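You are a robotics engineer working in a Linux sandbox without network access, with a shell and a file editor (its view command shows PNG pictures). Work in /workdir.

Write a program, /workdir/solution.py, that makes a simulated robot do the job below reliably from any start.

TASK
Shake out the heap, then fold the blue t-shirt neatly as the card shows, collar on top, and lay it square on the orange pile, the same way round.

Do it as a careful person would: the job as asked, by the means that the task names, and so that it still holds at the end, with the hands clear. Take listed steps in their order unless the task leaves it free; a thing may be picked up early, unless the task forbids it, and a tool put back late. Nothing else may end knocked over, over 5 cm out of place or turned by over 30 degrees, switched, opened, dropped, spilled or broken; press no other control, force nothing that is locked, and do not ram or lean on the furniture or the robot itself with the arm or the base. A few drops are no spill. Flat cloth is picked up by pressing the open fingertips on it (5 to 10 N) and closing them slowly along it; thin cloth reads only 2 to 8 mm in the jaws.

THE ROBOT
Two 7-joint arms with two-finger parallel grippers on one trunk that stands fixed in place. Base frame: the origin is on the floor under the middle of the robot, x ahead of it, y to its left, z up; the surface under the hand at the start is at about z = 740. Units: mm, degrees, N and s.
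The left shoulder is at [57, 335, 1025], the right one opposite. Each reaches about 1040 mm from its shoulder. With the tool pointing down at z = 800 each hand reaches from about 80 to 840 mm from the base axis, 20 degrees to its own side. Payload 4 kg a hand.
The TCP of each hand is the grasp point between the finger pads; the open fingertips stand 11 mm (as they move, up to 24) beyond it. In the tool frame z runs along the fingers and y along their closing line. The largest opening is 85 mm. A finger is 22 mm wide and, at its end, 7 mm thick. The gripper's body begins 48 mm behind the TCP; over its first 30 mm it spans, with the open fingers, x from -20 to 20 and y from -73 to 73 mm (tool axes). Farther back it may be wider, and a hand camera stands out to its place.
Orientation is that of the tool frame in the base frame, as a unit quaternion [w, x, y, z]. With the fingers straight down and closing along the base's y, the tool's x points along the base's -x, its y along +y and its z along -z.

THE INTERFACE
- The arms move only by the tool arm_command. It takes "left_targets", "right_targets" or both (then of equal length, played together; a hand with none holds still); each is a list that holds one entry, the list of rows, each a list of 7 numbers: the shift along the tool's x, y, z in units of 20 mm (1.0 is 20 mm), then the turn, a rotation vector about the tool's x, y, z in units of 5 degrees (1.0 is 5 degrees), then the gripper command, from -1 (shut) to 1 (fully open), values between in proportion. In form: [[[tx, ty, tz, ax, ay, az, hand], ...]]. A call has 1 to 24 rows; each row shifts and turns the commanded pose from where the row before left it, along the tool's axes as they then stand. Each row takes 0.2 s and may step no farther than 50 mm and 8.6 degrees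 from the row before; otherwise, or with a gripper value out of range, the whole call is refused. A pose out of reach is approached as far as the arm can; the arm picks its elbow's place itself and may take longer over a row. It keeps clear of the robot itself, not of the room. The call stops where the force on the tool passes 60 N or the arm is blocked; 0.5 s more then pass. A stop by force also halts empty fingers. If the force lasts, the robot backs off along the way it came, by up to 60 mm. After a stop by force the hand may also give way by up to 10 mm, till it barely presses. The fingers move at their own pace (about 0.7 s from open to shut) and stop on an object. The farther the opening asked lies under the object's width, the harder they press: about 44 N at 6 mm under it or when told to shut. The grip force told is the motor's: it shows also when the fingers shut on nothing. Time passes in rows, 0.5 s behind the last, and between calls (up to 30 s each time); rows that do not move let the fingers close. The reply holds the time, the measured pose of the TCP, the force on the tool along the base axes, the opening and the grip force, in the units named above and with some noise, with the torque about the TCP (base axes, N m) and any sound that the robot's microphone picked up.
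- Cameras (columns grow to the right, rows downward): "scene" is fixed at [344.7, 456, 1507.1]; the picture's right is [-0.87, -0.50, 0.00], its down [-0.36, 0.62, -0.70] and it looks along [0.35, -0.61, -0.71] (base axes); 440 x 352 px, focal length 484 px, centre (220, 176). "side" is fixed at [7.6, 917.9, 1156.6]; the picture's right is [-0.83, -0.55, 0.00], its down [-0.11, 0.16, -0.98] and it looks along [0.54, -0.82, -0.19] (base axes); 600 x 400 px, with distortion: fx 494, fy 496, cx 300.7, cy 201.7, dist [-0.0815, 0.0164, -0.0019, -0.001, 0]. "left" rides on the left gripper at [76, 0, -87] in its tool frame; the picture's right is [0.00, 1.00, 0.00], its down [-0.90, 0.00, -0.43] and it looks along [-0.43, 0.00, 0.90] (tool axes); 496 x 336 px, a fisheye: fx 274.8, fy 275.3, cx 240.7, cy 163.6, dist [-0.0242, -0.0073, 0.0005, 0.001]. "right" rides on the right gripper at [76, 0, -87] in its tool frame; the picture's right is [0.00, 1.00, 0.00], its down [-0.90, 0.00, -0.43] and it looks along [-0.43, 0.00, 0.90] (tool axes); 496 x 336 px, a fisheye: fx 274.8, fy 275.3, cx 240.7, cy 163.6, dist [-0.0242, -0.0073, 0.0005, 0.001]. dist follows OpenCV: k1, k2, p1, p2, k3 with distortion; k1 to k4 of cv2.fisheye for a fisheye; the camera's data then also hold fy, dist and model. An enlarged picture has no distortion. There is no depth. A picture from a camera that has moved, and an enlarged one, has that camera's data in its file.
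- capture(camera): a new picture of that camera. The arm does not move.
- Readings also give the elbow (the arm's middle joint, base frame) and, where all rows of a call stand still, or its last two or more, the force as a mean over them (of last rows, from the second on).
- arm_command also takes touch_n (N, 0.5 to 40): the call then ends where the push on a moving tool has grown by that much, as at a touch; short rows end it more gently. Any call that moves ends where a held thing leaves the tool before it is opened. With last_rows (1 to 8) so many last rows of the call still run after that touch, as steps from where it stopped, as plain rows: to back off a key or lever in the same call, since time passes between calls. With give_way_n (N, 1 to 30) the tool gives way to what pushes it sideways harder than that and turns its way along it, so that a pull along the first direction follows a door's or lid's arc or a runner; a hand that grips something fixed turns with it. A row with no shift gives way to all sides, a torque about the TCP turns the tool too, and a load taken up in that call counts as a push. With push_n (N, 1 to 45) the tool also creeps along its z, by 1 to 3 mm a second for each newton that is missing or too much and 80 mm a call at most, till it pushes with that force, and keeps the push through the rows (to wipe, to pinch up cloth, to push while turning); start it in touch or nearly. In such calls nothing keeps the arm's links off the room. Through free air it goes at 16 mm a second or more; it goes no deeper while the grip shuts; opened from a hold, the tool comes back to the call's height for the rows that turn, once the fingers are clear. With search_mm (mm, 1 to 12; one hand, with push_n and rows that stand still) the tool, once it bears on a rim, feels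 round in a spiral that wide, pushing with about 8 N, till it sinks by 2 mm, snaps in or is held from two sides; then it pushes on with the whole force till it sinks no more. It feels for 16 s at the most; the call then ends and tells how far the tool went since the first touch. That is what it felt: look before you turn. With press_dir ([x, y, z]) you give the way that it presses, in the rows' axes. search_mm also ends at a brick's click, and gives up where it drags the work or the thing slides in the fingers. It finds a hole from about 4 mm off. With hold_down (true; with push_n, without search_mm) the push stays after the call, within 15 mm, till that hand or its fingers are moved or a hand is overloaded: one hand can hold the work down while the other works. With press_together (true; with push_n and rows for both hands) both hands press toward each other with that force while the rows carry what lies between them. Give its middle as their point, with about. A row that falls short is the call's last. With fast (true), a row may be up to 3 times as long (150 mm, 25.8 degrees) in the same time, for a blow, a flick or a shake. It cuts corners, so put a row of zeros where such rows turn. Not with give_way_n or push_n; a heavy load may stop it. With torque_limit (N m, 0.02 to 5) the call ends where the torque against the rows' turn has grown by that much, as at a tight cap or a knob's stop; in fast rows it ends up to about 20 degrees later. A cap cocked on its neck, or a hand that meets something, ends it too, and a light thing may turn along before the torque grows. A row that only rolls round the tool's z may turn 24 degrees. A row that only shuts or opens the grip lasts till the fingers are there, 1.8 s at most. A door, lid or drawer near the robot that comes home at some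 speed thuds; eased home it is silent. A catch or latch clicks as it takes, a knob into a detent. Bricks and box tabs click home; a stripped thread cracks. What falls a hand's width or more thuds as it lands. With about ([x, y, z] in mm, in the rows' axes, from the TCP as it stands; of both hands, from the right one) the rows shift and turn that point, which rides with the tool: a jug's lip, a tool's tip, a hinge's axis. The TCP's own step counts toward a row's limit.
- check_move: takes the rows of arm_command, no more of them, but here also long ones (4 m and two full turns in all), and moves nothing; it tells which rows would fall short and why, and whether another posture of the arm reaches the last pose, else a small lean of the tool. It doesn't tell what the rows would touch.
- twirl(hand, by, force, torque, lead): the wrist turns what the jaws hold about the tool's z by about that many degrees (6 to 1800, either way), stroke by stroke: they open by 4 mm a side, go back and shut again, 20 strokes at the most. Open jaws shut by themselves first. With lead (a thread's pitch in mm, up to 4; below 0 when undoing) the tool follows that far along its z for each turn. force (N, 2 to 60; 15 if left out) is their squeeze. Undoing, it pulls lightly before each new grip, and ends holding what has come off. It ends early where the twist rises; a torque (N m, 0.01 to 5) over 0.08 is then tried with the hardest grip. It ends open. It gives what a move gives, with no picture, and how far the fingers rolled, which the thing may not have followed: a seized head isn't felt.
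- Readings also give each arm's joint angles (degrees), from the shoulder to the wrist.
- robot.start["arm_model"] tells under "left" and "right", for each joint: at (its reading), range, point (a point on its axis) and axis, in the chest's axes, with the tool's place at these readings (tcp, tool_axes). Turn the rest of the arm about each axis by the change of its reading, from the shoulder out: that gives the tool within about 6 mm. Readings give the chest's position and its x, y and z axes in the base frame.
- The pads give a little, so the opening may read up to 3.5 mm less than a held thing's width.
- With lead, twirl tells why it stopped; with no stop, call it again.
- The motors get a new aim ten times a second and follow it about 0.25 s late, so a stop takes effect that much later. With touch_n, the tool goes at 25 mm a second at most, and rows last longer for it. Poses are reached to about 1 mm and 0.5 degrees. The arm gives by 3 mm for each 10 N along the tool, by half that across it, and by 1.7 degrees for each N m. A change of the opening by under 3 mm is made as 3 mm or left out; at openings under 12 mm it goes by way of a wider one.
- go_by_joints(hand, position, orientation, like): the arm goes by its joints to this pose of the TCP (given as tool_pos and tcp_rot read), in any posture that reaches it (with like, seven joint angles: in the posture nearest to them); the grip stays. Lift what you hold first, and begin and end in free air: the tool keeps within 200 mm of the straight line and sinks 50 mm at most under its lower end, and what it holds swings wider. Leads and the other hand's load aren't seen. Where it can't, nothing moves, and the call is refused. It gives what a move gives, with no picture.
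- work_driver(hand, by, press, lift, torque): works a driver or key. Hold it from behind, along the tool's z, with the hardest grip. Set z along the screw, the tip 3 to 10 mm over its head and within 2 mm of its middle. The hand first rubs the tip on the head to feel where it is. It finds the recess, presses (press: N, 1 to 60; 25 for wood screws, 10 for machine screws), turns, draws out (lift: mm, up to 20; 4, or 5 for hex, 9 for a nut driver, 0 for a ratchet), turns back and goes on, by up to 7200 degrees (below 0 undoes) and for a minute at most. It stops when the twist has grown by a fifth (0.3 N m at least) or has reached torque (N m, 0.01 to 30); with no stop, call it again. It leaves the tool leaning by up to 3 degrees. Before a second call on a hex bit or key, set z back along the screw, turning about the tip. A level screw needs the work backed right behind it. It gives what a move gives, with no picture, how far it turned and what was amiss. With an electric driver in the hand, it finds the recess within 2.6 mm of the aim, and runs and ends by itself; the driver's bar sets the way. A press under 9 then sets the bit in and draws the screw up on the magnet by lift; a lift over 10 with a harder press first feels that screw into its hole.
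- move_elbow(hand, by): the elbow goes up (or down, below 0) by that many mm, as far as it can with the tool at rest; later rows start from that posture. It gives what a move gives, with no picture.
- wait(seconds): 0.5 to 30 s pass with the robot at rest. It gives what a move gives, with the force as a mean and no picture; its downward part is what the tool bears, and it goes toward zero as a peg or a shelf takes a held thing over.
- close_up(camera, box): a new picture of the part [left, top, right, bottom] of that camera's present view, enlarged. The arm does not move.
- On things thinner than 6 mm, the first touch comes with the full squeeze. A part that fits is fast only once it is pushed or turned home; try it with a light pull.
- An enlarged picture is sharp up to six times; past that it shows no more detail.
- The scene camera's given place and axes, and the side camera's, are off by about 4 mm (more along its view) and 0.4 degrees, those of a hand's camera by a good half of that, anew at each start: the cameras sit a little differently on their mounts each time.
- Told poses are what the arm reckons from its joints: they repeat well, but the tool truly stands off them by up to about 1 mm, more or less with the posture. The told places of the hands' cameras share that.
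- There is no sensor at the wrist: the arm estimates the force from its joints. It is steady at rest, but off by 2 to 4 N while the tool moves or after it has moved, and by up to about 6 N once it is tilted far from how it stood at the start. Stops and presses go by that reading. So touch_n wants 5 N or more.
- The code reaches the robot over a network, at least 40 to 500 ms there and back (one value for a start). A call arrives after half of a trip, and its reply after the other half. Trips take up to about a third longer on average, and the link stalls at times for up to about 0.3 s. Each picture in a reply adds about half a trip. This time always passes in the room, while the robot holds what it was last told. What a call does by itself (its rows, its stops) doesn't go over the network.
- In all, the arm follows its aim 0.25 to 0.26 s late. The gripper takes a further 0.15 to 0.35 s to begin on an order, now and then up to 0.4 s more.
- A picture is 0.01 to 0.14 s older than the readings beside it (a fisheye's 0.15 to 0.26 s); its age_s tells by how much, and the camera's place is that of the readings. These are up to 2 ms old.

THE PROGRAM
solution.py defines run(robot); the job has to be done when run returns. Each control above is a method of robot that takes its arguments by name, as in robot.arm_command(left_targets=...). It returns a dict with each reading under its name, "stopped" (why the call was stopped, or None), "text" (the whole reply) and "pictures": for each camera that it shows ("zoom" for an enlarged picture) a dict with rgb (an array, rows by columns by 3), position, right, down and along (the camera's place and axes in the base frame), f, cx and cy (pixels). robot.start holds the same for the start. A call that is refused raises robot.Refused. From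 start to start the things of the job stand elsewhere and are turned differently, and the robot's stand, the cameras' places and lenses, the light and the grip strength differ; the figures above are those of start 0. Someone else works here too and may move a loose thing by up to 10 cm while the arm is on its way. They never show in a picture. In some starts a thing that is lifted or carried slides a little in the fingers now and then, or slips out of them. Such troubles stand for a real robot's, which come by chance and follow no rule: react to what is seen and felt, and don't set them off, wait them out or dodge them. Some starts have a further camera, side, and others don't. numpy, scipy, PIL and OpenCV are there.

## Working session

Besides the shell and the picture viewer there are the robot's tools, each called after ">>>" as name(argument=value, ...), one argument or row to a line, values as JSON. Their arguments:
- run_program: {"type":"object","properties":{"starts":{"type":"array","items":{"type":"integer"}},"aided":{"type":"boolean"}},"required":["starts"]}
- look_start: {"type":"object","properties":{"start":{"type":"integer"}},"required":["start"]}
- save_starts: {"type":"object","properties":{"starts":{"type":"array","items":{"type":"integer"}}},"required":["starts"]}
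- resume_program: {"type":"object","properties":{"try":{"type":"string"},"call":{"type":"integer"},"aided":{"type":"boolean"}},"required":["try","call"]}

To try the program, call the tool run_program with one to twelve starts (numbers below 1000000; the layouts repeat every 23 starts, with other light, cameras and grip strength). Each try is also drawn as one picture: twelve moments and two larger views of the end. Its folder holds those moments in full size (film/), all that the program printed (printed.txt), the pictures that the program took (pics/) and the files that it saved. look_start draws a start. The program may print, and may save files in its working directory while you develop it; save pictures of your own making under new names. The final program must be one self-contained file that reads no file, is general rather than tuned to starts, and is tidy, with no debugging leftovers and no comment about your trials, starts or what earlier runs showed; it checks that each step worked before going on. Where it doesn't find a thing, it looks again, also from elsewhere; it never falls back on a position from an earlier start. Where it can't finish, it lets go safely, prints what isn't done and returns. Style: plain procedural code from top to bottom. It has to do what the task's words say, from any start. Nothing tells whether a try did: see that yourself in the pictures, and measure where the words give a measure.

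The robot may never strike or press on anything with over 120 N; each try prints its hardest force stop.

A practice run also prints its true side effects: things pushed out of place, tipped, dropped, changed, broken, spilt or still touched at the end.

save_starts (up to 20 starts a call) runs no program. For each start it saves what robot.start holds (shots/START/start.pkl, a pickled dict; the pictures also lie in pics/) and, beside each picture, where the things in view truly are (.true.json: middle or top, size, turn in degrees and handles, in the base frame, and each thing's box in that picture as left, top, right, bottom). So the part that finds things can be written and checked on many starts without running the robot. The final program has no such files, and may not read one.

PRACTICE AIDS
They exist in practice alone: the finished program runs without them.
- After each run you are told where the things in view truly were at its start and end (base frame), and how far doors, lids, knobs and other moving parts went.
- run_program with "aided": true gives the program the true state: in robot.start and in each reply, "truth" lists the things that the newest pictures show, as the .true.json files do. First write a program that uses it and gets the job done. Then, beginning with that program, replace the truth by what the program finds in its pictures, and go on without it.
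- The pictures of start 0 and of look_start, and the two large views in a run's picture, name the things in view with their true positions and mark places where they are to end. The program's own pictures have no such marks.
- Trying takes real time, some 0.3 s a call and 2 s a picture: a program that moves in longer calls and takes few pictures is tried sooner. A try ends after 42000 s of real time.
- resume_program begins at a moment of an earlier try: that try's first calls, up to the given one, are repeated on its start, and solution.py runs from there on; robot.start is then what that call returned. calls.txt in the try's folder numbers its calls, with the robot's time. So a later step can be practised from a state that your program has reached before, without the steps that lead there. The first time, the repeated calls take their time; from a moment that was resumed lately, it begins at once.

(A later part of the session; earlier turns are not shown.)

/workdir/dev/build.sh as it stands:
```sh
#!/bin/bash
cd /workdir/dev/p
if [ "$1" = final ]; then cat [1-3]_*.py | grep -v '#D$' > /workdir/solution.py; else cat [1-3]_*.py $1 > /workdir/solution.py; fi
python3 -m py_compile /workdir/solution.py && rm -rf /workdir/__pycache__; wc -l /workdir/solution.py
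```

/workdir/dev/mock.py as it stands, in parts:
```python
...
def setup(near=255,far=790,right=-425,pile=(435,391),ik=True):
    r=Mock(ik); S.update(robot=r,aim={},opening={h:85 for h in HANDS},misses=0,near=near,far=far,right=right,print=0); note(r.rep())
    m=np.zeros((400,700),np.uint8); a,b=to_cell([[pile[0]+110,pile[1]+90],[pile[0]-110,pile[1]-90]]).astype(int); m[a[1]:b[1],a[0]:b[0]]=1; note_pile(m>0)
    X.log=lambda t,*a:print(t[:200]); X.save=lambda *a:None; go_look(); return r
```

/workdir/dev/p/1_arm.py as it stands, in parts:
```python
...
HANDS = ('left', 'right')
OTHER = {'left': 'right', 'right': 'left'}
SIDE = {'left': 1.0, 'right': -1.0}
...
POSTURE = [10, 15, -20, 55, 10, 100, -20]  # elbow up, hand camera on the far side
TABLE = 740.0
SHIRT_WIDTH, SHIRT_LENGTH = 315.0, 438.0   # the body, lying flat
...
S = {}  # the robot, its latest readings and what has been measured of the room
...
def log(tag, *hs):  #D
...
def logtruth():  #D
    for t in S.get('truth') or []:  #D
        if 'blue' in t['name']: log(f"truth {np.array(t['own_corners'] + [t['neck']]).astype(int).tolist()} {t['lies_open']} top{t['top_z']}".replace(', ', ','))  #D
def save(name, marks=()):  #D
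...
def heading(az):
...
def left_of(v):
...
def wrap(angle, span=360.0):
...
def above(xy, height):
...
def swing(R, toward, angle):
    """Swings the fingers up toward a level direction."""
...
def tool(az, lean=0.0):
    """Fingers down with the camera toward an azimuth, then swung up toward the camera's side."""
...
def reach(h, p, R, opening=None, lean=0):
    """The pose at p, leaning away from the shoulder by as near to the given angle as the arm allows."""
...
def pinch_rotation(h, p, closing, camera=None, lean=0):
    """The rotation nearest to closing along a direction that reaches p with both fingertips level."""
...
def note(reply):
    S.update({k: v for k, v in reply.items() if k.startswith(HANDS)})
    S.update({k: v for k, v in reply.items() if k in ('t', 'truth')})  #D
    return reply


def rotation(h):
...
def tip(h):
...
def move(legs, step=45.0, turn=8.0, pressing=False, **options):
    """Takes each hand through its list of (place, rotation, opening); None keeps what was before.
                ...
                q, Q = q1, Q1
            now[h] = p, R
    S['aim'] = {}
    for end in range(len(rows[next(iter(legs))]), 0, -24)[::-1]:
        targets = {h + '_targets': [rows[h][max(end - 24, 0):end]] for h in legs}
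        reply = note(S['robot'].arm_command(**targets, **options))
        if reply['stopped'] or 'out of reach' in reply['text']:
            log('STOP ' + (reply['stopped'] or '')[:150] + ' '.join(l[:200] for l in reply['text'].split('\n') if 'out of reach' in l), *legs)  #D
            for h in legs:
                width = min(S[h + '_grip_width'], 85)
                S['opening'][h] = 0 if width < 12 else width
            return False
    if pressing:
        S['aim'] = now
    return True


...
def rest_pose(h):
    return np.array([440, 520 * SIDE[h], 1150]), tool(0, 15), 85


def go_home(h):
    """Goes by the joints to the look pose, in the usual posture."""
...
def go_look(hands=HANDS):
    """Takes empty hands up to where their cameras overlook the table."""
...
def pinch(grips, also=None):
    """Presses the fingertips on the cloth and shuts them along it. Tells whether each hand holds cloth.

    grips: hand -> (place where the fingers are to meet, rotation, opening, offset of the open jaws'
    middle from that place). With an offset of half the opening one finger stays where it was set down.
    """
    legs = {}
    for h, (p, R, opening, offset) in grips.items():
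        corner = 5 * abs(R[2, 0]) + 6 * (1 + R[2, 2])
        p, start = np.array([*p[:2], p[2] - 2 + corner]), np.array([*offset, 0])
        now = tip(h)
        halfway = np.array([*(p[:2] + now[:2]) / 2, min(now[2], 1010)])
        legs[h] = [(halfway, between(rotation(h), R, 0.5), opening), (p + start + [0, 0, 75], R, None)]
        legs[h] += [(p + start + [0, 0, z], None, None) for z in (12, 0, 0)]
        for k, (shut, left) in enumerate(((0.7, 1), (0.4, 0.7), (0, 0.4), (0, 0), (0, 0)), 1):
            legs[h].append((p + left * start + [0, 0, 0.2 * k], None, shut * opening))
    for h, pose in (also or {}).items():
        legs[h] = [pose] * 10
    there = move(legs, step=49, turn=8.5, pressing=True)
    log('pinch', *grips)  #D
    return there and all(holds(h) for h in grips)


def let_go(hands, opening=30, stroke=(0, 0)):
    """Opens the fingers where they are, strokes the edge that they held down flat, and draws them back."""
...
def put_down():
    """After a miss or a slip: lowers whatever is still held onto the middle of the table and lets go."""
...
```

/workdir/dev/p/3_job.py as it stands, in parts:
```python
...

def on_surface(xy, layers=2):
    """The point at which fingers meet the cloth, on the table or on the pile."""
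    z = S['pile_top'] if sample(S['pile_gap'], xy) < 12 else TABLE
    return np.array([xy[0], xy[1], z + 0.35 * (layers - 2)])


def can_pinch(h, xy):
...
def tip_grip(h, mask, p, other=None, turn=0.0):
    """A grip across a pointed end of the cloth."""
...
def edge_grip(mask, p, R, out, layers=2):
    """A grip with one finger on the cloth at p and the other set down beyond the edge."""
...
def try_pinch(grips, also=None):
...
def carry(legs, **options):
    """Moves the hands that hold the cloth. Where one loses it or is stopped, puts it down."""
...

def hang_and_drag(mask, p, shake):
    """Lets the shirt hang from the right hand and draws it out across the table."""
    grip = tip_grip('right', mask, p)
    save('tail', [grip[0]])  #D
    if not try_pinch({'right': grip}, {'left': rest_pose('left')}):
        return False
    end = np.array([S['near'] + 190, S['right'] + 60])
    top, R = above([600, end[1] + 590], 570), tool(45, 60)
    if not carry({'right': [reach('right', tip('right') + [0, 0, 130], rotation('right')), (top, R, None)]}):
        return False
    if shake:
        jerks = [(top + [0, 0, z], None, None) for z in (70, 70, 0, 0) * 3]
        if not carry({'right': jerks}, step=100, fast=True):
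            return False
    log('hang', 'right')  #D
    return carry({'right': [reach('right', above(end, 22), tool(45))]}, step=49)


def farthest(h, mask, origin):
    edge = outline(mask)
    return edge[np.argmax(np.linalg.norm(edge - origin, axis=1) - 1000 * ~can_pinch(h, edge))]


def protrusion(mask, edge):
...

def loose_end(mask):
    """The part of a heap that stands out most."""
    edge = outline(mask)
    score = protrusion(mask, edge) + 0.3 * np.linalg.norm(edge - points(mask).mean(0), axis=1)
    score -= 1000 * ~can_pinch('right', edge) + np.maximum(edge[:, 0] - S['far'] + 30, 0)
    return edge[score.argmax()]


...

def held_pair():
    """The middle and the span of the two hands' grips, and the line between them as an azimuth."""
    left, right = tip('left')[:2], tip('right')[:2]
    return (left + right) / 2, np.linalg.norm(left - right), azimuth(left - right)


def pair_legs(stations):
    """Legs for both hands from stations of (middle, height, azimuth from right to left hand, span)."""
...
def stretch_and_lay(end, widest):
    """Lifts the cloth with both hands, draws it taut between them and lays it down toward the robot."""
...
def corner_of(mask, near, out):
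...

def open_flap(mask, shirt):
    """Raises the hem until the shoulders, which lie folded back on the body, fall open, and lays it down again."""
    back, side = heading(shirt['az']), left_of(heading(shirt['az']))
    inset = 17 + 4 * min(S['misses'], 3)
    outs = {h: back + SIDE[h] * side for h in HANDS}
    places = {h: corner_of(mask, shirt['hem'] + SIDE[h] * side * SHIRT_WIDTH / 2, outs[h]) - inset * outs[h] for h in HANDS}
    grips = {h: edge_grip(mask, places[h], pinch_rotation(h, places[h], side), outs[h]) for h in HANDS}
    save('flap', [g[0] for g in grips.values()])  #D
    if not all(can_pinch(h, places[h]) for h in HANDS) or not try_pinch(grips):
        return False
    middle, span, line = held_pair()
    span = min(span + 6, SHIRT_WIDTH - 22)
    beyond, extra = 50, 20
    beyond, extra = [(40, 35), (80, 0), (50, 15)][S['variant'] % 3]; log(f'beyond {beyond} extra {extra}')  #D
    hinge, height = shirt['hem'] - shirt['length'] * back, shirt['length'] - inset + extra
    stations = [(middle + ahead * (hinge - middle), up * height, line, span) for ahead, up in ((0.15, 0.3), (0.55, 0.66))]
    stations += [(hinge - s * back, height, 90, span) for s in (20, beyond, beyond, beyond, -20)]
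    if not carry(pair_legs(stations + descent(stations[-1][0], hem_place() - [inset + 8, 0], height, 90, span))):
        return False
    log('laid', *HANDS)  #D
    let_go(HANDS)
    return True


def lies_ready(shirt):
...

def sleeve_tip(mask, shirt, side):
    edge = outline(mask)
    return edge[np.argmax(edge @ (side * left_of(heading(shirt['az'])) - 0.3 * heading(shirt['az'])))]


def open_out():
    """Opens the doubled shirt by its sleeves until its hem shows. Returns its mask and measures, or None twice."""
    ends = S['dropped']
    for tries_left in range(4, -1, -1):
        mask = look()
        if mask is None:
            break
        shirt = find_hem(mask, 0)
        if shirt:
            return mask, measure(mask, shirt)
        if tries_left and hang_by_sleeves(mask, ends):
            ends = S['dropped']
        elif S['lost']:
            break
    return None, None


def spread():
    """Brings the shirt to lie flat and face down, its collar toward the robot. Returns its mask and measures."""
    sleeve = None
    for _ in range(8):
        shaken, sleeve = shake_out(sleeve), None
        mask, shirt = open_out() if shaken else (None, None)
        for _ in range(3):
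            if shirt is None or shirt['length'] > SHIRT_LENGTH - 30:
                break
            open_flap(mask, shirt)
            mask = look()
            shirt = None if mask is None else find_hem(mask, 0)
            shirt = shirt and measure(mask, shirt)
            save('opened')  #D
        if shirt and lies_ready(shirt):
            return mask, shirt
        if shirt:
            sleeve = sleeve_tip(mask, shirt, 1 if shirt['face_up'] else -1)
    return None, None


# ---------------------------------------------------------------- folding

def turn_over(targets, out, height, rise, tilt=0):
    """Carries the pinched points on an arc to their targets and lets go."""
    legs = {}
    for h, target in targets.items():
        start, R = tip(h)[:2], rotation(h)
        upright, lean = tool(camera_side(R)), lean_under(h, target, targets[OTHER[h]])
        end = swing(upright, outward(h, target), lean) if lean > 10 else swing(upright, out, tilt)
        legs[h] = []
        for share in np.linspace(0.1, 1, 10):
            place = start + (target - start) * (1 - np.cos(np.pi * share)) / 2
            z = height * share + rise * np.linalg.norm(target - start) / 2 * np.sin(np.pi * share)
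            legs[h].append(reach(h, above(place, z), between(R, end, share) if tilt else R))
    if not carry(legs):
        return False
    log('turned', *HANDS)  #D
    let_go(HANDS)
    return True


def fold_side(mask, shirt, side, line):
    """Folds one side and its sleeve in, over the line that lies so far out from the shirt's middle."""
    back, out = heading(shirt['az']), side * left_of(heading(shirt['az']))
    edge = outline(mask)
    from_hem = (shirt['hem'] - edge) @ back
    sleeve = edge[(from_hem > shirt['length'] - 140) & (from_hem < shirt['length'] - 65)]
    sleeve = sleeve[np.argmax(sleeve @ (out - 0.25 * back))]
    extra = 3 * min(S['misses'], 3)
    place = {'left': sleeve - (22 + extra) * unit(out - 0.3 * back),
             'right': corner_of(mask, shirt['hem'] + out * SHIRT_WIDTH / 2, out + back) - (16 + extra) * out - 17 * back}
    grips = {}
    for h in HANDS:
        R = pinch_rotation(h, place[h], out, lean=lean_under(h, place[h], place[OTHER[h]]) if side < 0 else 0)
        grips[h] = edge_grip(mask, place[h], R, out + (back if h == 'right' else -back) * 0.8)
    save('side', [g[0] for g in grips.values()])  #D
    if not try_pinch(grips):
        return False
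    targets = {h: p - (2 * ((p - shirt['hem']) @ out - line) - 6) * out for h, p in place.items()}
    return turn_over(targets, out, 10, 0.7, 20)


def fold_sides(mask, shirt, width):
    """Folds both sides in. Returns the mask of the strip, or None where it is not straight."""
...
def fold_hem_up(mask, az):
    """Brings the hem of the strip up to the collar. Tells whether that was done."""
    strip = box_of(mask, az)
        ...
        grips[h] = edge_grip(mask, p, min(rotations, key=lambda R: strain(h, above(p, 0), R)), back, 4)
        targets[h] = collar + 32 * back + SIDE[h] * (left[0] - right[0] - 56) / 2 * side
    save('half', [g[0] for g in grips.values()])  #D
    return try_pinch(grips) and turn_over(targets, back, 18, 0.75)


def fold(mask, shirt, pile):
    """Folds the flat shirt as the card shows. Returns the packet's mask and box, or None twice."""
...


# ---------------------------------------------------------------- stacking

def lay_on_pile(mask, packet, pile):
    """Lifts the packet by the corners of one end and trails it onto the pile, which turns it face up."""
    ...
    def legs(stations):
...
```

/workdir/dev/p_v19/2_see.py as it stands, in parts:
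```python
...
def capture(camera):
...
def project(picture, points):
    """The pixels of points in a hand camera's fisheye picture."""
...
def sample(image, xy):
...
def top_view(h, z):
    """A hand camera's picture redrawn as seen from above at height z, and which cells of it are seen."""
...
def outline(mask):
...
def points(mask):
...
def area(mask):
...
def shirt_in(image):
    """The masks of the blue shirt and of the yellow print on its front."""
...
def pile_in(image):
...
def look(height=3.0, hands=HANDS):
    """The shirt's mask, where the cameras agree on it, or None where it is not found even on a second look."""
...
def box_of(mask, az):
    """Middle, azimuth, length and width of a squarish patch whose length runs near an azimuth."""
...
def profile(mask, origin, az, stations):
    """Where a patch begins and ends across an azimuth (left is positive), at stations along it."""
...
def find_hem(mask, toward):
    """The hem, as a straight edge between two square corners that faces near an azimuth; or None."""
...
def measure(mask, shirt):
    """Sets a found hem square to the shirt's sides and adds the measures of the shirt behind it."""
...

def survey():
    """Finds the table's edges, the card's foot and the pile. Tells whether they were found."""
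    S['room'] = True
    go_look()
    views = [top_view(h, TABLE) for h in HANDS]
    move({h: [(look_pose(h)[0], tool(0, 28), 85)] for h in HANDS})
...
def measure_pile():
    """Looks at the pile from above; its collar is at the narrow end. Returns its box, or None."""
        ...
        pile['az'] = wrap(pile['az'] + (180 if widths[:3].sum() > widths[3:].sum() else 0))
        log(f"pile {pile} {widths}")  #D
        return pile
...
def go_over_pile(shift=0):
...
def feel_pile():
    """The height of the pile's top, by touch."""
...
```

```bash
cd /workdir/dev; cp -r p p_v20; python3 - <<'E'
def cut(s,a,b,new):
    i=s.index(a); j=s.index(b,i) if b else len(s)
    return s[:i]+new+s[j:]
def rep(s,a,b):
    assert s.count(a)==1,(a,s.count(a)); return s.replace(a,b)
a=open('p/1_arm.py').read()
a=rep(a,"""    S.update({k: v for k, v in reply.items() if k.startswith(HANDS)})
    S.update({k: v for k, v in reply.items() if k in ('t', 'truth')})  #D
""","""    S.update({k: v for k, v in reply.items() if k.startswith(HANDS) or k == 't'})
    S.update({k: v for k, v in reply.items() if k == 'truth'})  #D
""")
a=rep(a,"""{t['lies_open']} top{t['top_z']}".replace""","""{t['lies_open']} top{t['top_z']} {np.array(t['corners']).astype(int).tolist() if t['centre'][2] > 785 else ''}".replace""")
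a=rep(a,"""            for h in legs:
                width = min""","""            S['knocks'] += 'touch_n' not in options and any(w in (reply['stopped'] or '') for w in ('force', 'block'))
            for h in legs:
                width = min""")
a=rep(a,"return np.array([440, 520 * SIDE[h], 1150]), tool(0, 15), 85","return np.array([400, 570 * SIDE[h], 1150]), tool(20 * SIDE[h], 15), 85")
a=rep(a,"""    there = move(legs, step=49, turn=8.5, pressing=True)
""","""    there = move(legs, step=49, turn=8.5, pressing=True)
    if not there and all(np.linalg.norm(tip(h) - legs[h][-1][0]) < 25 for h in grips):
        there = move({h: [(legs[h][-1][0] + [0, 0, z], None, 0) for z in (-1, 0, -1, 0, 0.5)] for h in grips}, pressing=True)
""")
open('p/1_arm.py','w').write(a)

s=open('p/3_job.py').read()
s=cut(s,'def hang_and_drag','def farthest','''def hang_and_drag(h, grip, height):
    """Pinches the shirt with one hand, shakes it as it hangs and draws it out across the table."""
    save('tail', [grip[0]])  #D
    if not try_pinch({h: grip}, {OTHER[h]: rest_pose(OTHER[h])}):
        return False
    if h == 'right':
        end = np.array([S['near'] + 190, S['right'] + 60])
        start = np.array([600, end[1] + 590])
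    else:
        end = np.array([S['near'] + 130, S['pile_edge'] - 55])
        start = np.array([640, max(end[1] - 540, -400)])
    top = reach(h, above(start, 570), tool(-45 * SIDE[h], 60))
    if not carry({h: [reach(h, tip(h) + [0, 0, 130], rotation(h)), top]}):
        return False
    if not carry({h: [(top[0] + [0, 0, z], None, None) for z in (70, 70, 0, 0) * 3]}, step=100, fast=True):
        return False
    log('hang', h)  #D
    return carry({h: [reach(h, above(end, height), tool(-45 * SIDE[h]))]}, step=49)


''')
s=cut(s,'def loose_end','def held_pair','''def first_grip(mask):
    """The hand and the grip with which to take up a shirt that lies anyhow."""
    cloud, edge = points(mask), outline(mask)
    if (sample(S['pile_gap'], cloud) < 20).mean() > 0.5:
        go_over_pile()
        on_pile = shirt_in(top_view('left', S['pile_top'] + 15)[0])[0] & (S['pile_gap'] == 0)
        if on_pile.any():
            cloud = points(on_pile)
            p = cloud[np.argmin(np.linalg.norm(cloud - cloud.mean(0) + [60 - 15 * min(S['misses'], 4), 0], axis=1))]
            return 'left', (on_surface(p, 6), pinch_rotation('left', p, [0, 1]), 60, np.zeros(2))
    h = 'right' if cloud[:, 1].mean() < S['pile_edge'] - 100 else 'left'
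    score = protrusion(mask, edge) + 0.3 * np.linalg.norm(edge - cloud.mean(0), axis=1)
    score -= 1000 * ~can_pinch(h, edge) + np.maximum(edge[:, 0] - S['far'] + 30, 0) + 100 * (sample(S['pile_gap'], edge) < 60)
    return h, tip_grip(h, mask, edge[score.argmax()])


def shake_out(corner=None):
    """Shakes the shirt out by one end after the other, or by a known corner, and lays it down by two opposite ends."""
    mask, h = look(), 'right'
    if mask is not None and corner is None:
        h, grip = first_grip(mask)
        if not hang_and_drag(h, grip, 22):
            return False
        let_go([h], 45)
        mask, h = look(), OTHER[h]
        corner = None if mask is None else farthest(h, mask, S['dropped'][0])
    if mask is None or not hang_and_drag(h, tip_grip(h, mask, corner), 45):
        return False
    free = OTHER[h]
    for _ in range(3):
        mask = look(hands=[free])
        if mask is None:
            break
        grip = tip_grip(free, mask, farthest(free, mask, tip(h)[:2]))
        save('diag', [grip[0]])  #D
        if pinch({free: grip}):
            S['misses'] = 0
            return stretch_and_lay(np.array([S['near'] + 115, S['middle']]), 515)
        S['misses'] += 1
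        let_go([free])
    put_down()
    return False


''')
s=rep(s,"def open_flap(mask, shirt):","def open_flap(mask, shirt, attempt):")
s=rep(s,"""    beyond, extra = 50, 20
    beyond, extra = [(40, 35), (80, 0), (50, 15)][S['variant'] % 3]; log(f'beyond {beyond} extra {extra}')  #D
""","""    beyond, extra = 50, 15
    if not attempt: beyond, extra = [(50, 262 - shirt['length']), (20, -22), (-10, -3)][S['variant'] % 3]  #D
    log(f'beyond {beyond} extra {extra:.0f}')  #D
""")
s=rep(s,"for s in (20, beyond, beyond, beyond, -20)]","for s in (beyond - 30, beyond, beyond, beyond, -20)]")
s=cut(s,'def sleeve_tip(mask','def open_out','')
s=cut(s,'def spread():','# ---------------------------------------------------------------- folding','''def spread():
    """Brings the shirt to lie flat and face down, its collar toward the robot. Returns its mask and measures."""
    corner = None
    while may_go_on():
        shaken, corner = shake_out(corner), None
        mask, shirt = open_out() if shaken else (None, None)
        for attempt in range(3):
            if shirt is None or shirt['length'] > SHIRT_LENGTH - 30:
                break
            open_flap(mask, shirt, attempt - S['misses'])
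            mask = look()
            shirt = None if mask is None else find_hem(mask, 0)
            shirt = shirt and measure(mask, shirt)
            save('opened')  #D
        if shirt and lies_ready(shirt):
            return mask, shirt
        if shirt:
            # Which corner of the hem the right hand starts from decides which face comes to lie on top.
            out = (1 if shirt['face_up'] else -1) * left_of(heading(shirt['az']))
            corner = corner_of(mask, shirt['hem'] + out * SHIRT_WIDTH / 2, out + heading(shirt['az']))
    return None, None


''')
s=rep(s,"def on_surface(",'''def may_go_on():
    return S['t'] < 2000 and S['knocks'] < 3 and S['misses'] < 8


def on_surface(''')
s=rep(s,"def turn_over(targets, out, height, rise, tilt=0):","def turn_over(targets, out, height, rise, tilt=0, stroke=0):")
s=rep(s,"""    log('turned', *HANDS)  #D
    let_go(HANDS)""","""    log('turned', *HANDS)  #D
    let_go(HANDS, 30, -stroke * out)""")
s=rep(s,"return turn_over(targets, out, 10, 0.7, 20)","return turn_over(targets, out, 10 if side > 0 else 13, 0.7, 20, 24 * (S['variant'] // 3 % 2))")
s=rep(s,"turn_over(targets, back, 18, 0.75)","turn_over(targets, back, 18, 0.75, 0, 16 * (S['variant'] // 3 % 2))")
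s=rep(s,"collar + 32 * back","collar + 38 * back")
s=cut(s,'def lay_on_pile(',None,'''def packet_legs(stations, span):
    """Legs for both hands, close side by side, from stations of (middle, height, azimuth of the packet)."""
    return {h: [reach(h, above(p + SIDE[h] * span / 2 * heading(az + 90), z), tool(az + camera, lean)) for p, z, az in stations]
            for h, (camera, lean) in SIDE_BY_SIDE.items()}


def lay_on_pile(mask, packet, pile):
    """Lifts the packet by the corners of its fold and trails it onto the pile, which turns it face up."""
    az, inset, span = packet['az'], 28 + 3 * min(S['misses'], 2), packet['width'] - 56
    back, grips = heading(az), {}
    for h, (camera, lean) in SIDE_BY_SIDE.items():
        p = packet['middle'] + SIDE[h] * span / 2 * left_of(back)
        p = p + (profile(mask, p, az - 90, [0])[1][0] - inset) * back
        grips[h] = edge_grip(mask, p, swing(tool(az + camera, lean), -back, 3), back, 8)
    save('carry', [g[0] for g in grips.values()])  #D
    if not try_pinch(grips):
        return False
    middle, span, _ = held_pair()
    head, rise = heading(pile['az']), S['pile_top'] - TABLE
    goal = pile['middle'] - head * (packet['length'] / 2 - inset + 6)
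    lift = [(middle - s * back, z, az) for s, z in ((20, 70), (80, 150), (130, rise + 235))]
    if not carry(packet_legs(lift + [(goal + 225 * head, rise + 225, pile['az'])] * 3, span + 4), step=40):
        return False
    log('over', *HANDS)  #D
    trail = [(goal + s * head, rise + z, pile['az']) for s, z in ((185, 180), (88, 112), (18, 45), (0, 14))]
    if not carry(packet_legs(trail, span + 4), step=23):
        return False
    log('down', *HANDS)  #D
    let_go(HANDS, 36, -14 * head)
    move({h: [(tip(h) + [0, 0, 60], None, None)] for h in HANDS})
    go_look(['right'])
    return True


def stack_faults(pile):
    """Looks at the shirt on the pile and names what is amiss with it."""
    go_over_pile()
    image = top_view('left', S['pile_top'] + 18)[0]
    mask, yellow = shirt_in(image)
    S['seen'] = S['robot']._n; S['mask'] = mask; S['img'] = image; logtruth(); save('end')  #D
    if area(mask) < 20000 or area(yellow) < 2000:
        return ['it is not lying face up on the pile']
    stack = box_of(mask, pile['az'])
    axes = np.array([heading(stack['az']), left_of(heading(stack['az']))])
    size = np.array([stack['length'], stack['width']])
    excess = size - [pile['length'] + 10, pile['width'] + 10]
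    shift = axes @ (stack['middle'] - pile['middle'])
    sticking_out = (np.abs((outline(mask) - stack['middle']) @ axes.T) - size / 2).max()
    emblem = axes @ (points(yellow).mean(0) - stack['middle'])
    bare = area(pile_in(image))
    log(f"stack excess {excess.round()} shift {shift.round()} turn {stack['az'] - pile['az']:.1f} out {sticking_out:.0f} emblem {emblem.round()} {area(yellow)} bare {bare} fill {area(mask) / size.prod():.3f}")  #D
    faults = {'its size is off': np.abs(excess).max() > 18,
              'its edges are off the pile\\'s': (np.abs(shift) + np.abs(excess) / 2).max() > 18 or bare > 5000,
              'it lies askew': abs(wrap(stack['az'] - pile['az'])) > 7,
              'something sticks out': sticking_out > 13,
              'its collar is not in the middle': abs(emblem[1]) > 16}
    return [fault for fault, found in faults.items() if found]


def study(pile):  #D
    c = pile['middle']  #D
    for k in range(2):  #D
        for dy in (-70, 70):  #D
            move({'left': [(np.array([c[0] + 10, c[1] + dy, 1030]), tool(0, 12), 85)]}); capture('left'); S['robot'].capture(camera='left')  #D
        move({'right': [(np.array([c[0], c[1] - 330, 1000]), tool(50, 30), 85), (np.array([c[0], c[1] - 230, 800]), tool(88, 72), 85)]}); capture('right'); logtruth()  #D
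        move({'right': [(np.array([c[0], c[1] - 330, 1000]), tool(50, 30), 85)]}); go_look(['right'])  #D
        if k: break  #D
        R = tool(pile['az']); legs = []  #D
        for v in (65, 0, -65):  #D
            for u in (-28, 28):  #D
                legs += [reach('left', np.array([*(c + v * heading(pile['az']) + u * heading(pile['az'] + 90)), S['pile_top'] + z]), R, 85) for z in (55, 25, 5, 5, 55)]  #D
        move({'left': legs}); log('pressed', 'left'); go_over_pile()  #D
    stack_faults(pile)  #D


def do_job():
    """Returns what is not done."""
    for h in HANDS:
        go_home(h)
    if not any(survey(shift) for shift in (0, 40, -40)):
        return ['the table and the pile were not found, so the shirt was left as it lay']
    S['pile_top'] = feel_pile()
    pile = measure_pile()
    if pile is None:
        return ['the pile could not be measured, so the shirt was left as it lay']
    S['variant'] = int(pile['middle'][0] + pile['middle'][1]) // 3; log(f"variant {S['variant'] % 3} {S['variant'] // 3 % 2}")  #D
    undone = []
    while may_go_on():
        undone = ['the shirt is not spread out, folded or stacked']
        mask, shirt = spread()
        if shirt is None:
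            continue
        undone = ['the shirt is not folded or stacked']
        mask, packet = fold(mask, shirt, pile)
        for _ in range(3):
            if packet is None:
                break
            undone = ['the shirt is folded, but not on the pile']
            pile = measure_pile() or pile
            go_look()
            if lay_on_pile(mask, packet, pile):
                undone = stack_faults(pile)
                log(f'faults {undone}')  #D
                if not S.get('studied'): S['studied'] = 1; study(pile)  #D
                break
            mask, packet = find_packet(packet['az'], pile) if S['misses'] else (None, None)
        if not undone:
            break
    return undone


def run(robot):
    S.update(robot=robot, aim={}, opening={h: 85 for h in HANDS}, middle=0.0, misses=0, knocks=0, lost=False)
    note(robot.start)
    undone = do_job()
    print('Not done: ' + '; '.join(undone) + '.' if undone else 'The shirt is folded and lies on the pile.')

_run = run  #D
def run(robot):  #D
    try: _run(robot)  #D
    except TimeUp: log('TIME UP')  #D
''')
s=cut(s,'def fold(mask, shirt, pile):','# ---------------------------------------------------------------- stacking','''def find_packet(az, pile):
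    """The mask and box of the folded shirt, or None twice where it is not of about the pile's size."""
    mask = look(10)
    if mask is None:
        return None, None
    packet = box_of(mask, az)
    log(f"packet {packet['middle'].round()} az {packet['az']:.1f} {packet['length']:.0f} x {packet['width']:.0f} fill {area(mask) / packet['length'] / packet['width']:.3f}")  #D
    if abs(packet['length'] - pile['length']) > 30 or abs(packet['width'] - pile['width']) > 30:
        save('badpacket')  #D
        return None, None
    return mask, packet


def fold(mask, shirt, pile):
    """Folds the flat shirt as the card shows. Returns the packet's mask and box, or None twice."""
    mask = fold_sides(mask, shirt, pile['width'] + 4)
    for _ in range(3):
        if mask is None:
            break
        if fold_hem_up(mask, shirt['az']):
            return find_packet(shirt['az'], pile)
        mask = look(6) if S['misses'] else None
    return None, None


''')
open('p/3_job.py','w').write(s)

a=open('p/1_arm.py').read()
a=rep(a,"TABLE = 740.0","SIDE_BY_SIDE = {'left': (70, -12), 'right': (85, 25)}  # camera side and lean of hands that carry the packet\nTABLE = 740.0")
open('p/1_arm.py','w').write(a)
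v=open('p/2_see.py').read()
v=rep(v,'''def survey():
    """Finds the table's edges, the card's foot and the pile. Tells whether they were found."""
    S['room'] = True
    go_look()
''','''def survey(shift):
    """Finds the table's edges, the card's foot and the pile, from aside by shift. Tells whether they were found."""
    S.update(room=True, middle=2.0 * shift)
    go_look()
''')
v=rep(v,"""        log(f"pile {pile} {widths}")  #D""","""        log(f"pile {pile['middle'].round()} az {pile['az']:.1f} {pile['length']:.0f} x {pile['width']:.0f} {widths}")  #D""")
open('p/2_see.py','w').write(v)
E
./build.sh; grep -h "STOP" ../runs/*/log.txt | sed 's/^[^S]*STOP //; s/ [lr]:\[.*//; s/[0-9]\+/N/g' | cut -c1-150 | sort | uniq -c
sed -i "s/opening={h:85 for h in HANDS},misses=0,/opening={h:85 for h in HANDS},misses=0,knocks=0,variant=0,pile_top=780,/" mock.py
python3 - <<'E' 2>&1 | cut -c1-230
from mock import *
for near,far,right,pl in ((255,790,-425,(483,401)),(255,790,-620,(483,200))):
    r=setup(near,far,right,pl)
    p=np.array([540,right+480.]); 
    hang_and_drag('left',(on_surface(p),pinch_rotation('left',p,heading(150)),40,np.zeros(2)),45)
    go_look(['right'])
    p=tip('left')[:2]+[230,-400]
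    pinch({'right':(on_surface(p),pinch_rotation('right',p,heading(30)),40,np.zeros(2))})
    S['t']=0
    move(pair_legs([(held_pair()[0],130,held_pair()[2],450),(np.array([735,S['middle']]),410,90,450)]))
    let_go(HANDS); go_look(); S['opening']={h:85 for h in HANDS}
    X.stack_faults=lambda p:0
    go_over_pile(); study(dict(middle=np.array(pl,float),az=0))
E
```

```text
1087 /workdir/solution.py
      4 left hand out of reach, approached as far as the arm can: row N (row N: joint N at its end (N is at the shoulder); short by N.N mm and N.N degrees)
      1 left hand out of reach, approached as far as the arm can: row N (row N: the arm would meet the other arm; short by N.N mm and N.N degrees)
     18 right hand out of reach, approached as far as the arm can: row N (row N: joint N at its end (N is at the shoulder); short by N.N mm and N.N degrees)
      3 stopped in row N (left hand): the force on the tool changed by as much as was asked; the commanded pose now lies on the row's line, as far along as t
     91 stopped in row N (left hand): the force on the tool changed by as much as was asked; the commanded pose now lies on the row's line, as far along as th
      4 stopped in row N (left hand): the held thing left the tool; the commanded pose is now the measured one
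     24 stopped in row N (right hand): the force on the tool changed by as much as was asked; the commanded pose now lies on the row's line, as far along as t
     17 stopped in row N (right hand): the force on the tool passed its limit at N N (the readings are from after the stop); the commanded pose is now the m
      2 stopped in row N (right hand): the held thing left the tool; the commanded pose is now the measured one
  call 1 rows 3 t1 l[445,162,1290] j[15,12,-20,49,12,108,-29] r[445,-218,1290] j[6,9,-18,53,8,106,-20] gap 380 j6min 106 j7max 29 
  call 2 rows 1 t2 l[450,156,1258] j[13,11,-21,56,10,102,-22] r[438,-262,1276] j[1,5,-14,61,5,102,-16] gap 418 j6min 102 j7max 22 
  call 3 rows 24 t8 l[540,55,763] j[12,56,-33,82,35,52,65] r[394,-568,1173] j[-27,2,13,83,-6,81,20] gap 457 j6min 52 j7max 68 
pinch
  call 4 rows 17 t12 l[625,-266,1321] j[41,38,-20,33,22,48,-9] gap 404 j6min 47 j7max 70 
  call 5 rows 12 t15 l[625,-266,1321] j[68,49,93,36,-86,65,19] gap 404 j6min 48 j7max 19 BAD [('l', 0, 7), ('l', 1, 7), ('l', 4, 7), ('l', 5, 7)]
hang
  call 6 rows 17 t19 l[385,259,809] j[62,54,82,128,-64,63,102] gap 398 j6min 63 j7max 102 
  call 7 rows 10 t22 r[445,-218,1290] j[7,9,-16,53,8,106,-20] gap 332 j6min 81 j7max 20 
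  call 8 rows 20 t26 r[615,-141,763] j[17,54,-4,75,4,51,-81] gap 306 j6min 51 j7max 81 
pinch
  call 9 rows 14 t30 l[726,172,1172] j[33,47,78,35,-62,96,80] r[726,-281,1172] j[5,37,3,35,-2,86,-93] gap 316 j6min 56 j7max 98 
  call 10 rows 7 t32 l[709,176,1211] j[30,44,78,28,-63,101,76] r[710,-282,1212] j[5,37,3,27,-2,94,-93] gap 463 j6min 86 j7max 93 
  call 11 rows 13 t35 l[445,162,1290] j[73,28,104,51,-38,117,6] r[445,-218,1290] j[9,9,-14,53,7,106,-20] gap 380 j6min 93 j7max 93 
home
  call 12 rows 7 t42 l[512,403,1129] j[-16,14,-8,76,1,82,9] gap 415 j6min 82 j7max 23 
  call 13 rows 3 t44 l[488,331,1053] j[-10,9,-11,97,2,62,-2] gap 549 j6min 62 j7max 6 
  call 14 rows 4 t45 l[488,471,1053] j[-25,12,-5,93,-4,64,22] gap 584 j6min 62 j7max 22 
  call 15 rows 18 t49 r[482,148,807] j[-15,95,-70,101,56,-1,42] gap 442 j6min -14 j7max 42 
  call 16 rows 8 t52 r[475,62,1021] j[19,21,-30,96,14,36,-3] gap 442 j6min -14 j7max 38 
  call 17 rows 11 t55 r[445,-218,1290] j[6,9,-18,53,8,106,-20] gap 442 j6min 36 j7max 20 
  call 18 rows 22 t60 l[483,373,809] j[-9,35,-4,109,4,36,3] gap 593 j6min 36 j7max 18 
  call 19 rows 24 t65 l[418,429,859] j[-19,24,-4,116,3,40,13] gap 596 j6min 30 j7max 13 
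pressed
  call 20 rows 8 t68 l[512,403,1129] j[-14,14,-5,76,0,82,9] gap 608 j6min 45 j7max 13 
  call 21 rows 3 t69 l[488,331,1053] j[-8,9,-9,97,2,62,-1] gap 549 j6min 62 j7max 6 
  call 22 rows 4 t70 l[488,471,1053] j[-23,12,-3,93,-4,64,22] gap 584 j6min 62 j7max 22 
  call 23 rows 18 t75 r[482,148,807] j[-11,85,-58,101,85,-14,6] gap 442 j6min -15 j7max 30 
  call 24 rows 8 t77 r[475,62,1021] j[9,25,-45,96,27,38,-14] gap 442 j6min -20 j7max 14 
  call 25 rows 11 t80 r[445,-218,1290] j[-7,11,-38,53,13,107,-24] gap 442 j6min 38 j7max 24 
  call 1 rows 5 t2 l[445,63,1290] j[31,22,-20,35,19,114,-40] r[445,-317,1290] j[-7,6,-11,56,2,105,-3] gap 380 j6min 105 j7max 40 
  call 2 rows 1 t3 l[450,51,1258] j[29,21,-22,43,18,107,-35] r[438,-348,1276] j[-10,3,-8,62,1,102,0] gap 400 j6min 102 j7max 35 
  call 3 rows 24 t8 l[540,-140,763] j[33,70,-37,47,37,71,60] r[394,-568,1173] j[-30,3,10,83,-6,81,20] gap 420 j6min 71 j7max 61 
pinch
  call 4 rows 17 t12 l[624,-383,1315] j[52,45,-7,35,32,23,-30] gap 310 j6min 23 j7max 63 
  call 5 rows 12 t15 l[624,-383,1315] j[60,45,19,36,-5,22,-11] gap 310 j6min 22 j7max 24 
hang
  call 6 rows 16 t19 l[385,57,809] j[45,34,8,109,-7,37,12] gap 320 j6min 20 j7max 12 
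  call 7 rows 8 t22 r[445,-317,1290] j[-6,6,-10,56,2,105,-3] gap 449 j6min 81 j7max 20 
  call 8 rows 20 t26 r[615,-343,763] j[-1,51,1,83,-1,46,-57] gap 402 j6min 46 j7max 58 
pinch
  call 9 rows 14 t30 l[723,-23,1170] j[29,41,5,34,-4,71,48] r[726,-477,1172] j[-10,39,9,32,-7,87,-75] gap 402 j6min 41 j7max 75 
  call 10 rows 7 t32 l[703,-11,1206] j[29,38,5,33,-4,76,48] r[710,-474,1212] j[-11,39,9,24,-7,95,-76] gap 468 j6min 71 j7max 76 
  call 11 rows 13 t35 l[445,63,1290] j[49,21,20,36,0,113,-31] r[445,-317,1290] j[-5,5,-8,57,2,105,-3] gap 380 j6min 76 j7max 76 
  call 12 rows 5 t37 l[512,201,1129] j[34,16,23,74,-5,83,-11] gap 408 j6min 83 j7max 28 
  call 13 rows 3 t38 l[488,130,1053] j[44,15,20,89,0,66,-25] gap 447 j6min 66 j7max 25 
  call 14 rows 4 t40 l[488,270,1053] j[31,9,26,97,-3,63,-5] gap 482 j6min 63 j7max 20 
  call 15 rows 16 t44 r[482,-53,807] j[-30,74,-40,109,-64,36,162] gap 442 j6min 23 j7max 162 
  call 16 rows 8 t46 r[475,-139,1021] j[-5,8,-20,112,-24,38,52] gap 442 j6min 23 j7max 161 
  call 17 rows 10 t48 r[445,-317,1290] j[-8,6,-12,56,2,105,-3] gap 442 j6min 38 j7max 52 
  call 18 rows 22 t54 l[483,172,809] j[32,37,17,104,-16,41,-6] gap 517 j6min 41 j7max 8 
  call 19 rows 24 t59 l[418,228,859] j[30,24,19,117,-12,41,-4] gap 519 j6min 32 j7max 11 
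pressed
  call 20 rows 8 t61 l[512,201,1129] j[33,16,22,74,-4,83,-12] gap 521 j6min 46 j7max 12 
  call 21 rows 3 t63 l[488,130,1053] j[43,15,20,89,0,66,-25] gap 447 j6min 66 j7max 25 
  call 22 rows 4 t64 l[488,270,1053] j[30,9,25,97,-3,63,-5] gap 482 j6min 63 j7max 21 
  call 23 rows 16 t68 r[482,-53,807] j[-37,82,-53,109,-43,25,146] gap 442 j6min 10 j7max 146 
  call 24 rows 8 t70 r[475,-139,1021] j[-12,9,-28,112,-21,38,49] gap 442 j6min 10 j7max 143 
  call 25 rows 10 t73 r[445,-317,1290] j[-15,6,-21,56,4,105,-4] gap 442 j6min 38 j7max 49 
```

```bash
cd /workdir/dev; python3 - <<'E'
def cut(s,a,b,new):
    i=s.index(a); j=s.index(b,i) if b else len(s)
    return s[:i]+new+s[j:]
def rep(s,a,b):
    assert s.count(a)==1,(a,s.count(a)); return s.replace(a,b)
s=open('p/3_job.py').read()
s=rep(s,"""        start = np.array([640, max(end[1] - 540, -400)])
    top = reach(h, above(start, 570), tool(-45 * SIDE[h], 60))
    if not carry({h: [reach(h, tip(h) + [0, 0, 130], rotation(h)), top]}):
        return False
    if not carry({h: [(top[0] + [0, 0, z], None, None) for z in (70, 70, 0, 0) * 3]}, step=100, fast=True):""","""        start = np.array([600, max(end[1] - 540, -400)])
    top, R = above(start, 570), tool(-45 * SIDE[h], 60)
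    if not carry({h: [reach(h, tip(h) + [0, 0, 130], rotation(h)), (top, reach(h, top + [0, 0, 80], R)[1], None)]}):
        return False
    if not carry({h: [(top + [0, 0, z], None, None) for z in (70, 70, 0, 0) * 3]}, step=100, fast=True):""")
s=cut(s,"        for dy in (-70, 70):  #D","        if k: break  #D","""        for dy in (-55, 55):  #D
            move({'left': [(np.array([c[0] + 30, c[1] + dy, 1050]), tool(0, 12), 85)]})  #D
            uv = project(capture('left'), [[c[0] + a * 135, c[1] + b * 125, 805] for a in (-1, 0, 1) for b in (-1, 0, 1)]); S['robot'].close_up(camera='left', box=[int(v) for v in (*np.maximum(uv.min(0), 0), *np.minimum(uv.max(0), [496, 336]))])  #D
""")
open('p/3_job.py','w').write(s)
E
./build.sh; python3 - <<'E' 2>&1 | cut -c1-230
from mock import *
for near,far,right,pl in ((255,790,-425,(483,401)),(255,790,-520,(483,300)),(255,790,-620,(483,200))):
    r=setup(near,far,right,pl)
    p=np.array([540,right+480.]); 
    hang_and_drag('left',(on_surface(p),pinch_rotation('left',p,heading(150)),40,np.zeros(2)),45)
E
```

```text
1086 /workdir/solution.py
  call 1 rows 3 t1 l[445,162,1290] j[15,12,-20,49,12,108,-29] r[445,-218,1290] j[6,9,-18,53,8,106,-20] gap 380 j6min 106 j7max 29 
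  call 2 rows 1 t2 l[450,156,1258] j[13,11,-21,56,10,102,-22] r[438,-262,1276] j[1,5,-14,61,5,102,-16] gap 418 j6min 102 j7max 22 
  call 3 rows 24 t8 l[540,55,763] j[12,56,-33,82,35,52,65] r[394,-568,1173] j[-27,2,13,83,-6,81,20] gap 457 j6min 52 j7max 68 
pinch
  call 4 rows 17 t12 l[584,-265,1319] j[44,28,-12,55,22,30,-18] gap 385 j6min 30 j7max 70 
  call 5 rows 12 t15 l[584,-265,1319] j[45,28,-10,55,21,30,-17] gap 385 j6min 30 j7max 18 
hang
  call 6 rows 17 t19 l[385,259,809] j[5,28,-9,126,9,27,23] gap 407 j6min 27 j7max 23 
  call 1 rows 4 t2 l[445,113,1290] j[23,17,-21,43,16,111,-36] r[445,-267,1290] j[0,7,-14,55,5,106,-12] gap 380 j6min 106 j7max 36 
  call 2 rows 1 t2 l[450,104,1258] j[21,16,-22,51,14,104,-30] r[438,-305,1276] j[-5,4,-11,62,3,102,-8] gap 409 j6min 102 j7max 30 
  call 3 rows 24 t8 l[540,-40,763] j[21,62,-36,68,37,60,60] r[394,-568,1173] j[-29,3,12,83,-6,81,20] gap 439 j6min 60 j7max 62 
pinch
  call 4 rows 17 t12 l[584,-366,1313] j[65,37,18,54,15,9,-29] gap 299 j6min 9 j7max 64 
  call 5 rows 12 t15 l[584,-366,1313] j[66,38,21,54,6,9,-22] gap 299 j6min 9 j7max 27 
hang
  call 6 rows 17 t19 l[385,157,809] j[29,30,1,120,-1,30,18] gap 318 j6min 9 j7max 20 
  call 1 rows 5 t2 l[445,63,1290] j[31,22,-20,35,19,114,-40] r[445,-317,1290] j[-7,6,-11,56,2,105,-3] gap 380 j6min 105 j7max 40 
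  call 2 rows 1 t3 l[450,51,1258] j[29,21,-22,43,18,107,-35] r[438,-348,1276] j[-10,3,-8,62,1,102,0] gap 400 j6min 102 j7max 35 
  call 3 rows 24 t8 l[540,-140,763] j[33,70,-37,47,37,71,60] r[394,-568,1173] j[-30,3,10,83,-6,81,20] gap 420 j6min 71 j7max 61 
pinch
  call 4 rows 17 t12 l[583,-383,1312] j[68,40,24,53,13,5,-33] gap 285 j6min 5 j7max 63 
  call 5 rows 12 t15 l[583,-383,1312] j[69,40,27,53,3,5,-24] gap 285 j6min 5 j7max 29 
hang
  call 6 rows 16 t19 l[385,57,809] j[41,34,2,109,-2,36,7] gap 301 j6min 6 j7max 22 
```

```bash
cd /workdir/dev; python3 - <<'E'
def rep(s,a,b):
    assert s.count(a)==1,(a,s.count(a)); return s.replace(a,b)
s=open('p/3_job.py').read()
s=rep(s,"""        end = np.array([S['near'] + 130, S['pile_edge'] - 55])
        start = np.array([600, max(end[1] - 540, -400)])
    top, R = above(start, 570), tool(-45 * SIDE[h], 60)""","""        end = np.array([S['near'] + 130, S['pile_edge'] - 80 + height])
        start = np.array([590, max(end[1] - 540, -350)])
    top, R = above(start, 570), tool(-45 * SIDE[h], 52)""")
s=rep(s,"tip_grip(h, mask, corner), 45)","tip_grip(h, mask, corner), 75)")
open('p/3_job.py','w').write(s)
E
./build.sh; python3 - <<'E' 2>&1 | cut -c1-230 | grep -v "call [12] "
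from mock import *
for near,far,right,pl in ((255,790,-425,(483,401)),(255,790,-620,(483,200))):
  for h in HANDS:
    r=setup(near,far,right,pl)
    p=np.array([540,right+480.]); 
    hang_and_drag(h,(on_surface(p),pinch_rotation(h,p,heading(150)),40,np.zeros(2)),75)
E
```

```text
1086 /workdir/solution.py
  call 3 rows 24 t8 l[540,55,763] j[12,56,-33,82,35,52,65] r[394,-568,1173] j[-27,2,13,83,-6,81,20] gap 457 j6min 52 j7max 68 
pinch
  call 4 rows 16 t12 l[575,-216,1321] j[36,24,-20,57,20,37,-14] gap 425 j6min 37 j7max 70 
  call 5 rows 12 t15 l[575,-216,1321] j[37,24,-19,57,19,37,-13] gap 424 j6min 37 j7max 14 
hang
  call 6 rows 17 t19 l[385,309,839] j[-5,23,-11,125,8,32,33] gap 448 j6min 32 j7max 33 
pinch
  call 3 rows 15 t10 r[585,210,1321] j[32,25,-26,57,24,38,-15] gap 434 j6min 38 j7max 15 
  call 4 rows 12 t14 r[585,210,1321] j[33,25,-25,57,23,38,-14] gap 434 j6min 38 j7max 15 
hang
  call 5 rows 17 t18 r[445,-365,839] j[-19,29,-18,114,14,39,36] gap 461 j6min 38 j7max 36 
  call 3 rows 24 t8 l[540,-140,763] j[33,70,-37,47,37,71,60] r[394,-568,1173] j[-30,3,10,83,-6,81,20] gap 420 j6min 71 j7max 61 
pinch
  call 4 rows 16 t12 l[574,-333,1316] j[54,33,-2,55,31,19,-34] gap 323 j6min 19 j7max 63 
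  call 5 rows 12 t15 l[574,-333,1316] j[56,33,2,55,25,18,-30] gap 323 j6min 18 j7max 33 
hang
  call 6 rows 16 t19 l[385,107,839] j[25,29,-12,113,10,39,1] gap 340 j6min 20 j7max 28 
  call 3 rows 24 t8 l[394,568,1173] j[-20,2,21,83,-6,81,21] r[540,-140,763] j[11,49,-18,91,20,43,23] gap 456 j6min 43 j7max 34 
pinch
  call 4 rows 15 t12 r[587,17,1325] j[5,15,-30,62,-4,54,14] gap 587 j6min 48 j7max 27 
  call 5 rows 12 t15 r[587,17,1325] j[7,14,-28,62,-6,54,15] gap 581 j6min 54 j7max 15 
hang
  call 6 rows 17 t19 r[445,-560,839] j[-33,34,-4,103,3,44,73] gap 610 j6min 44 j7max 73 
```

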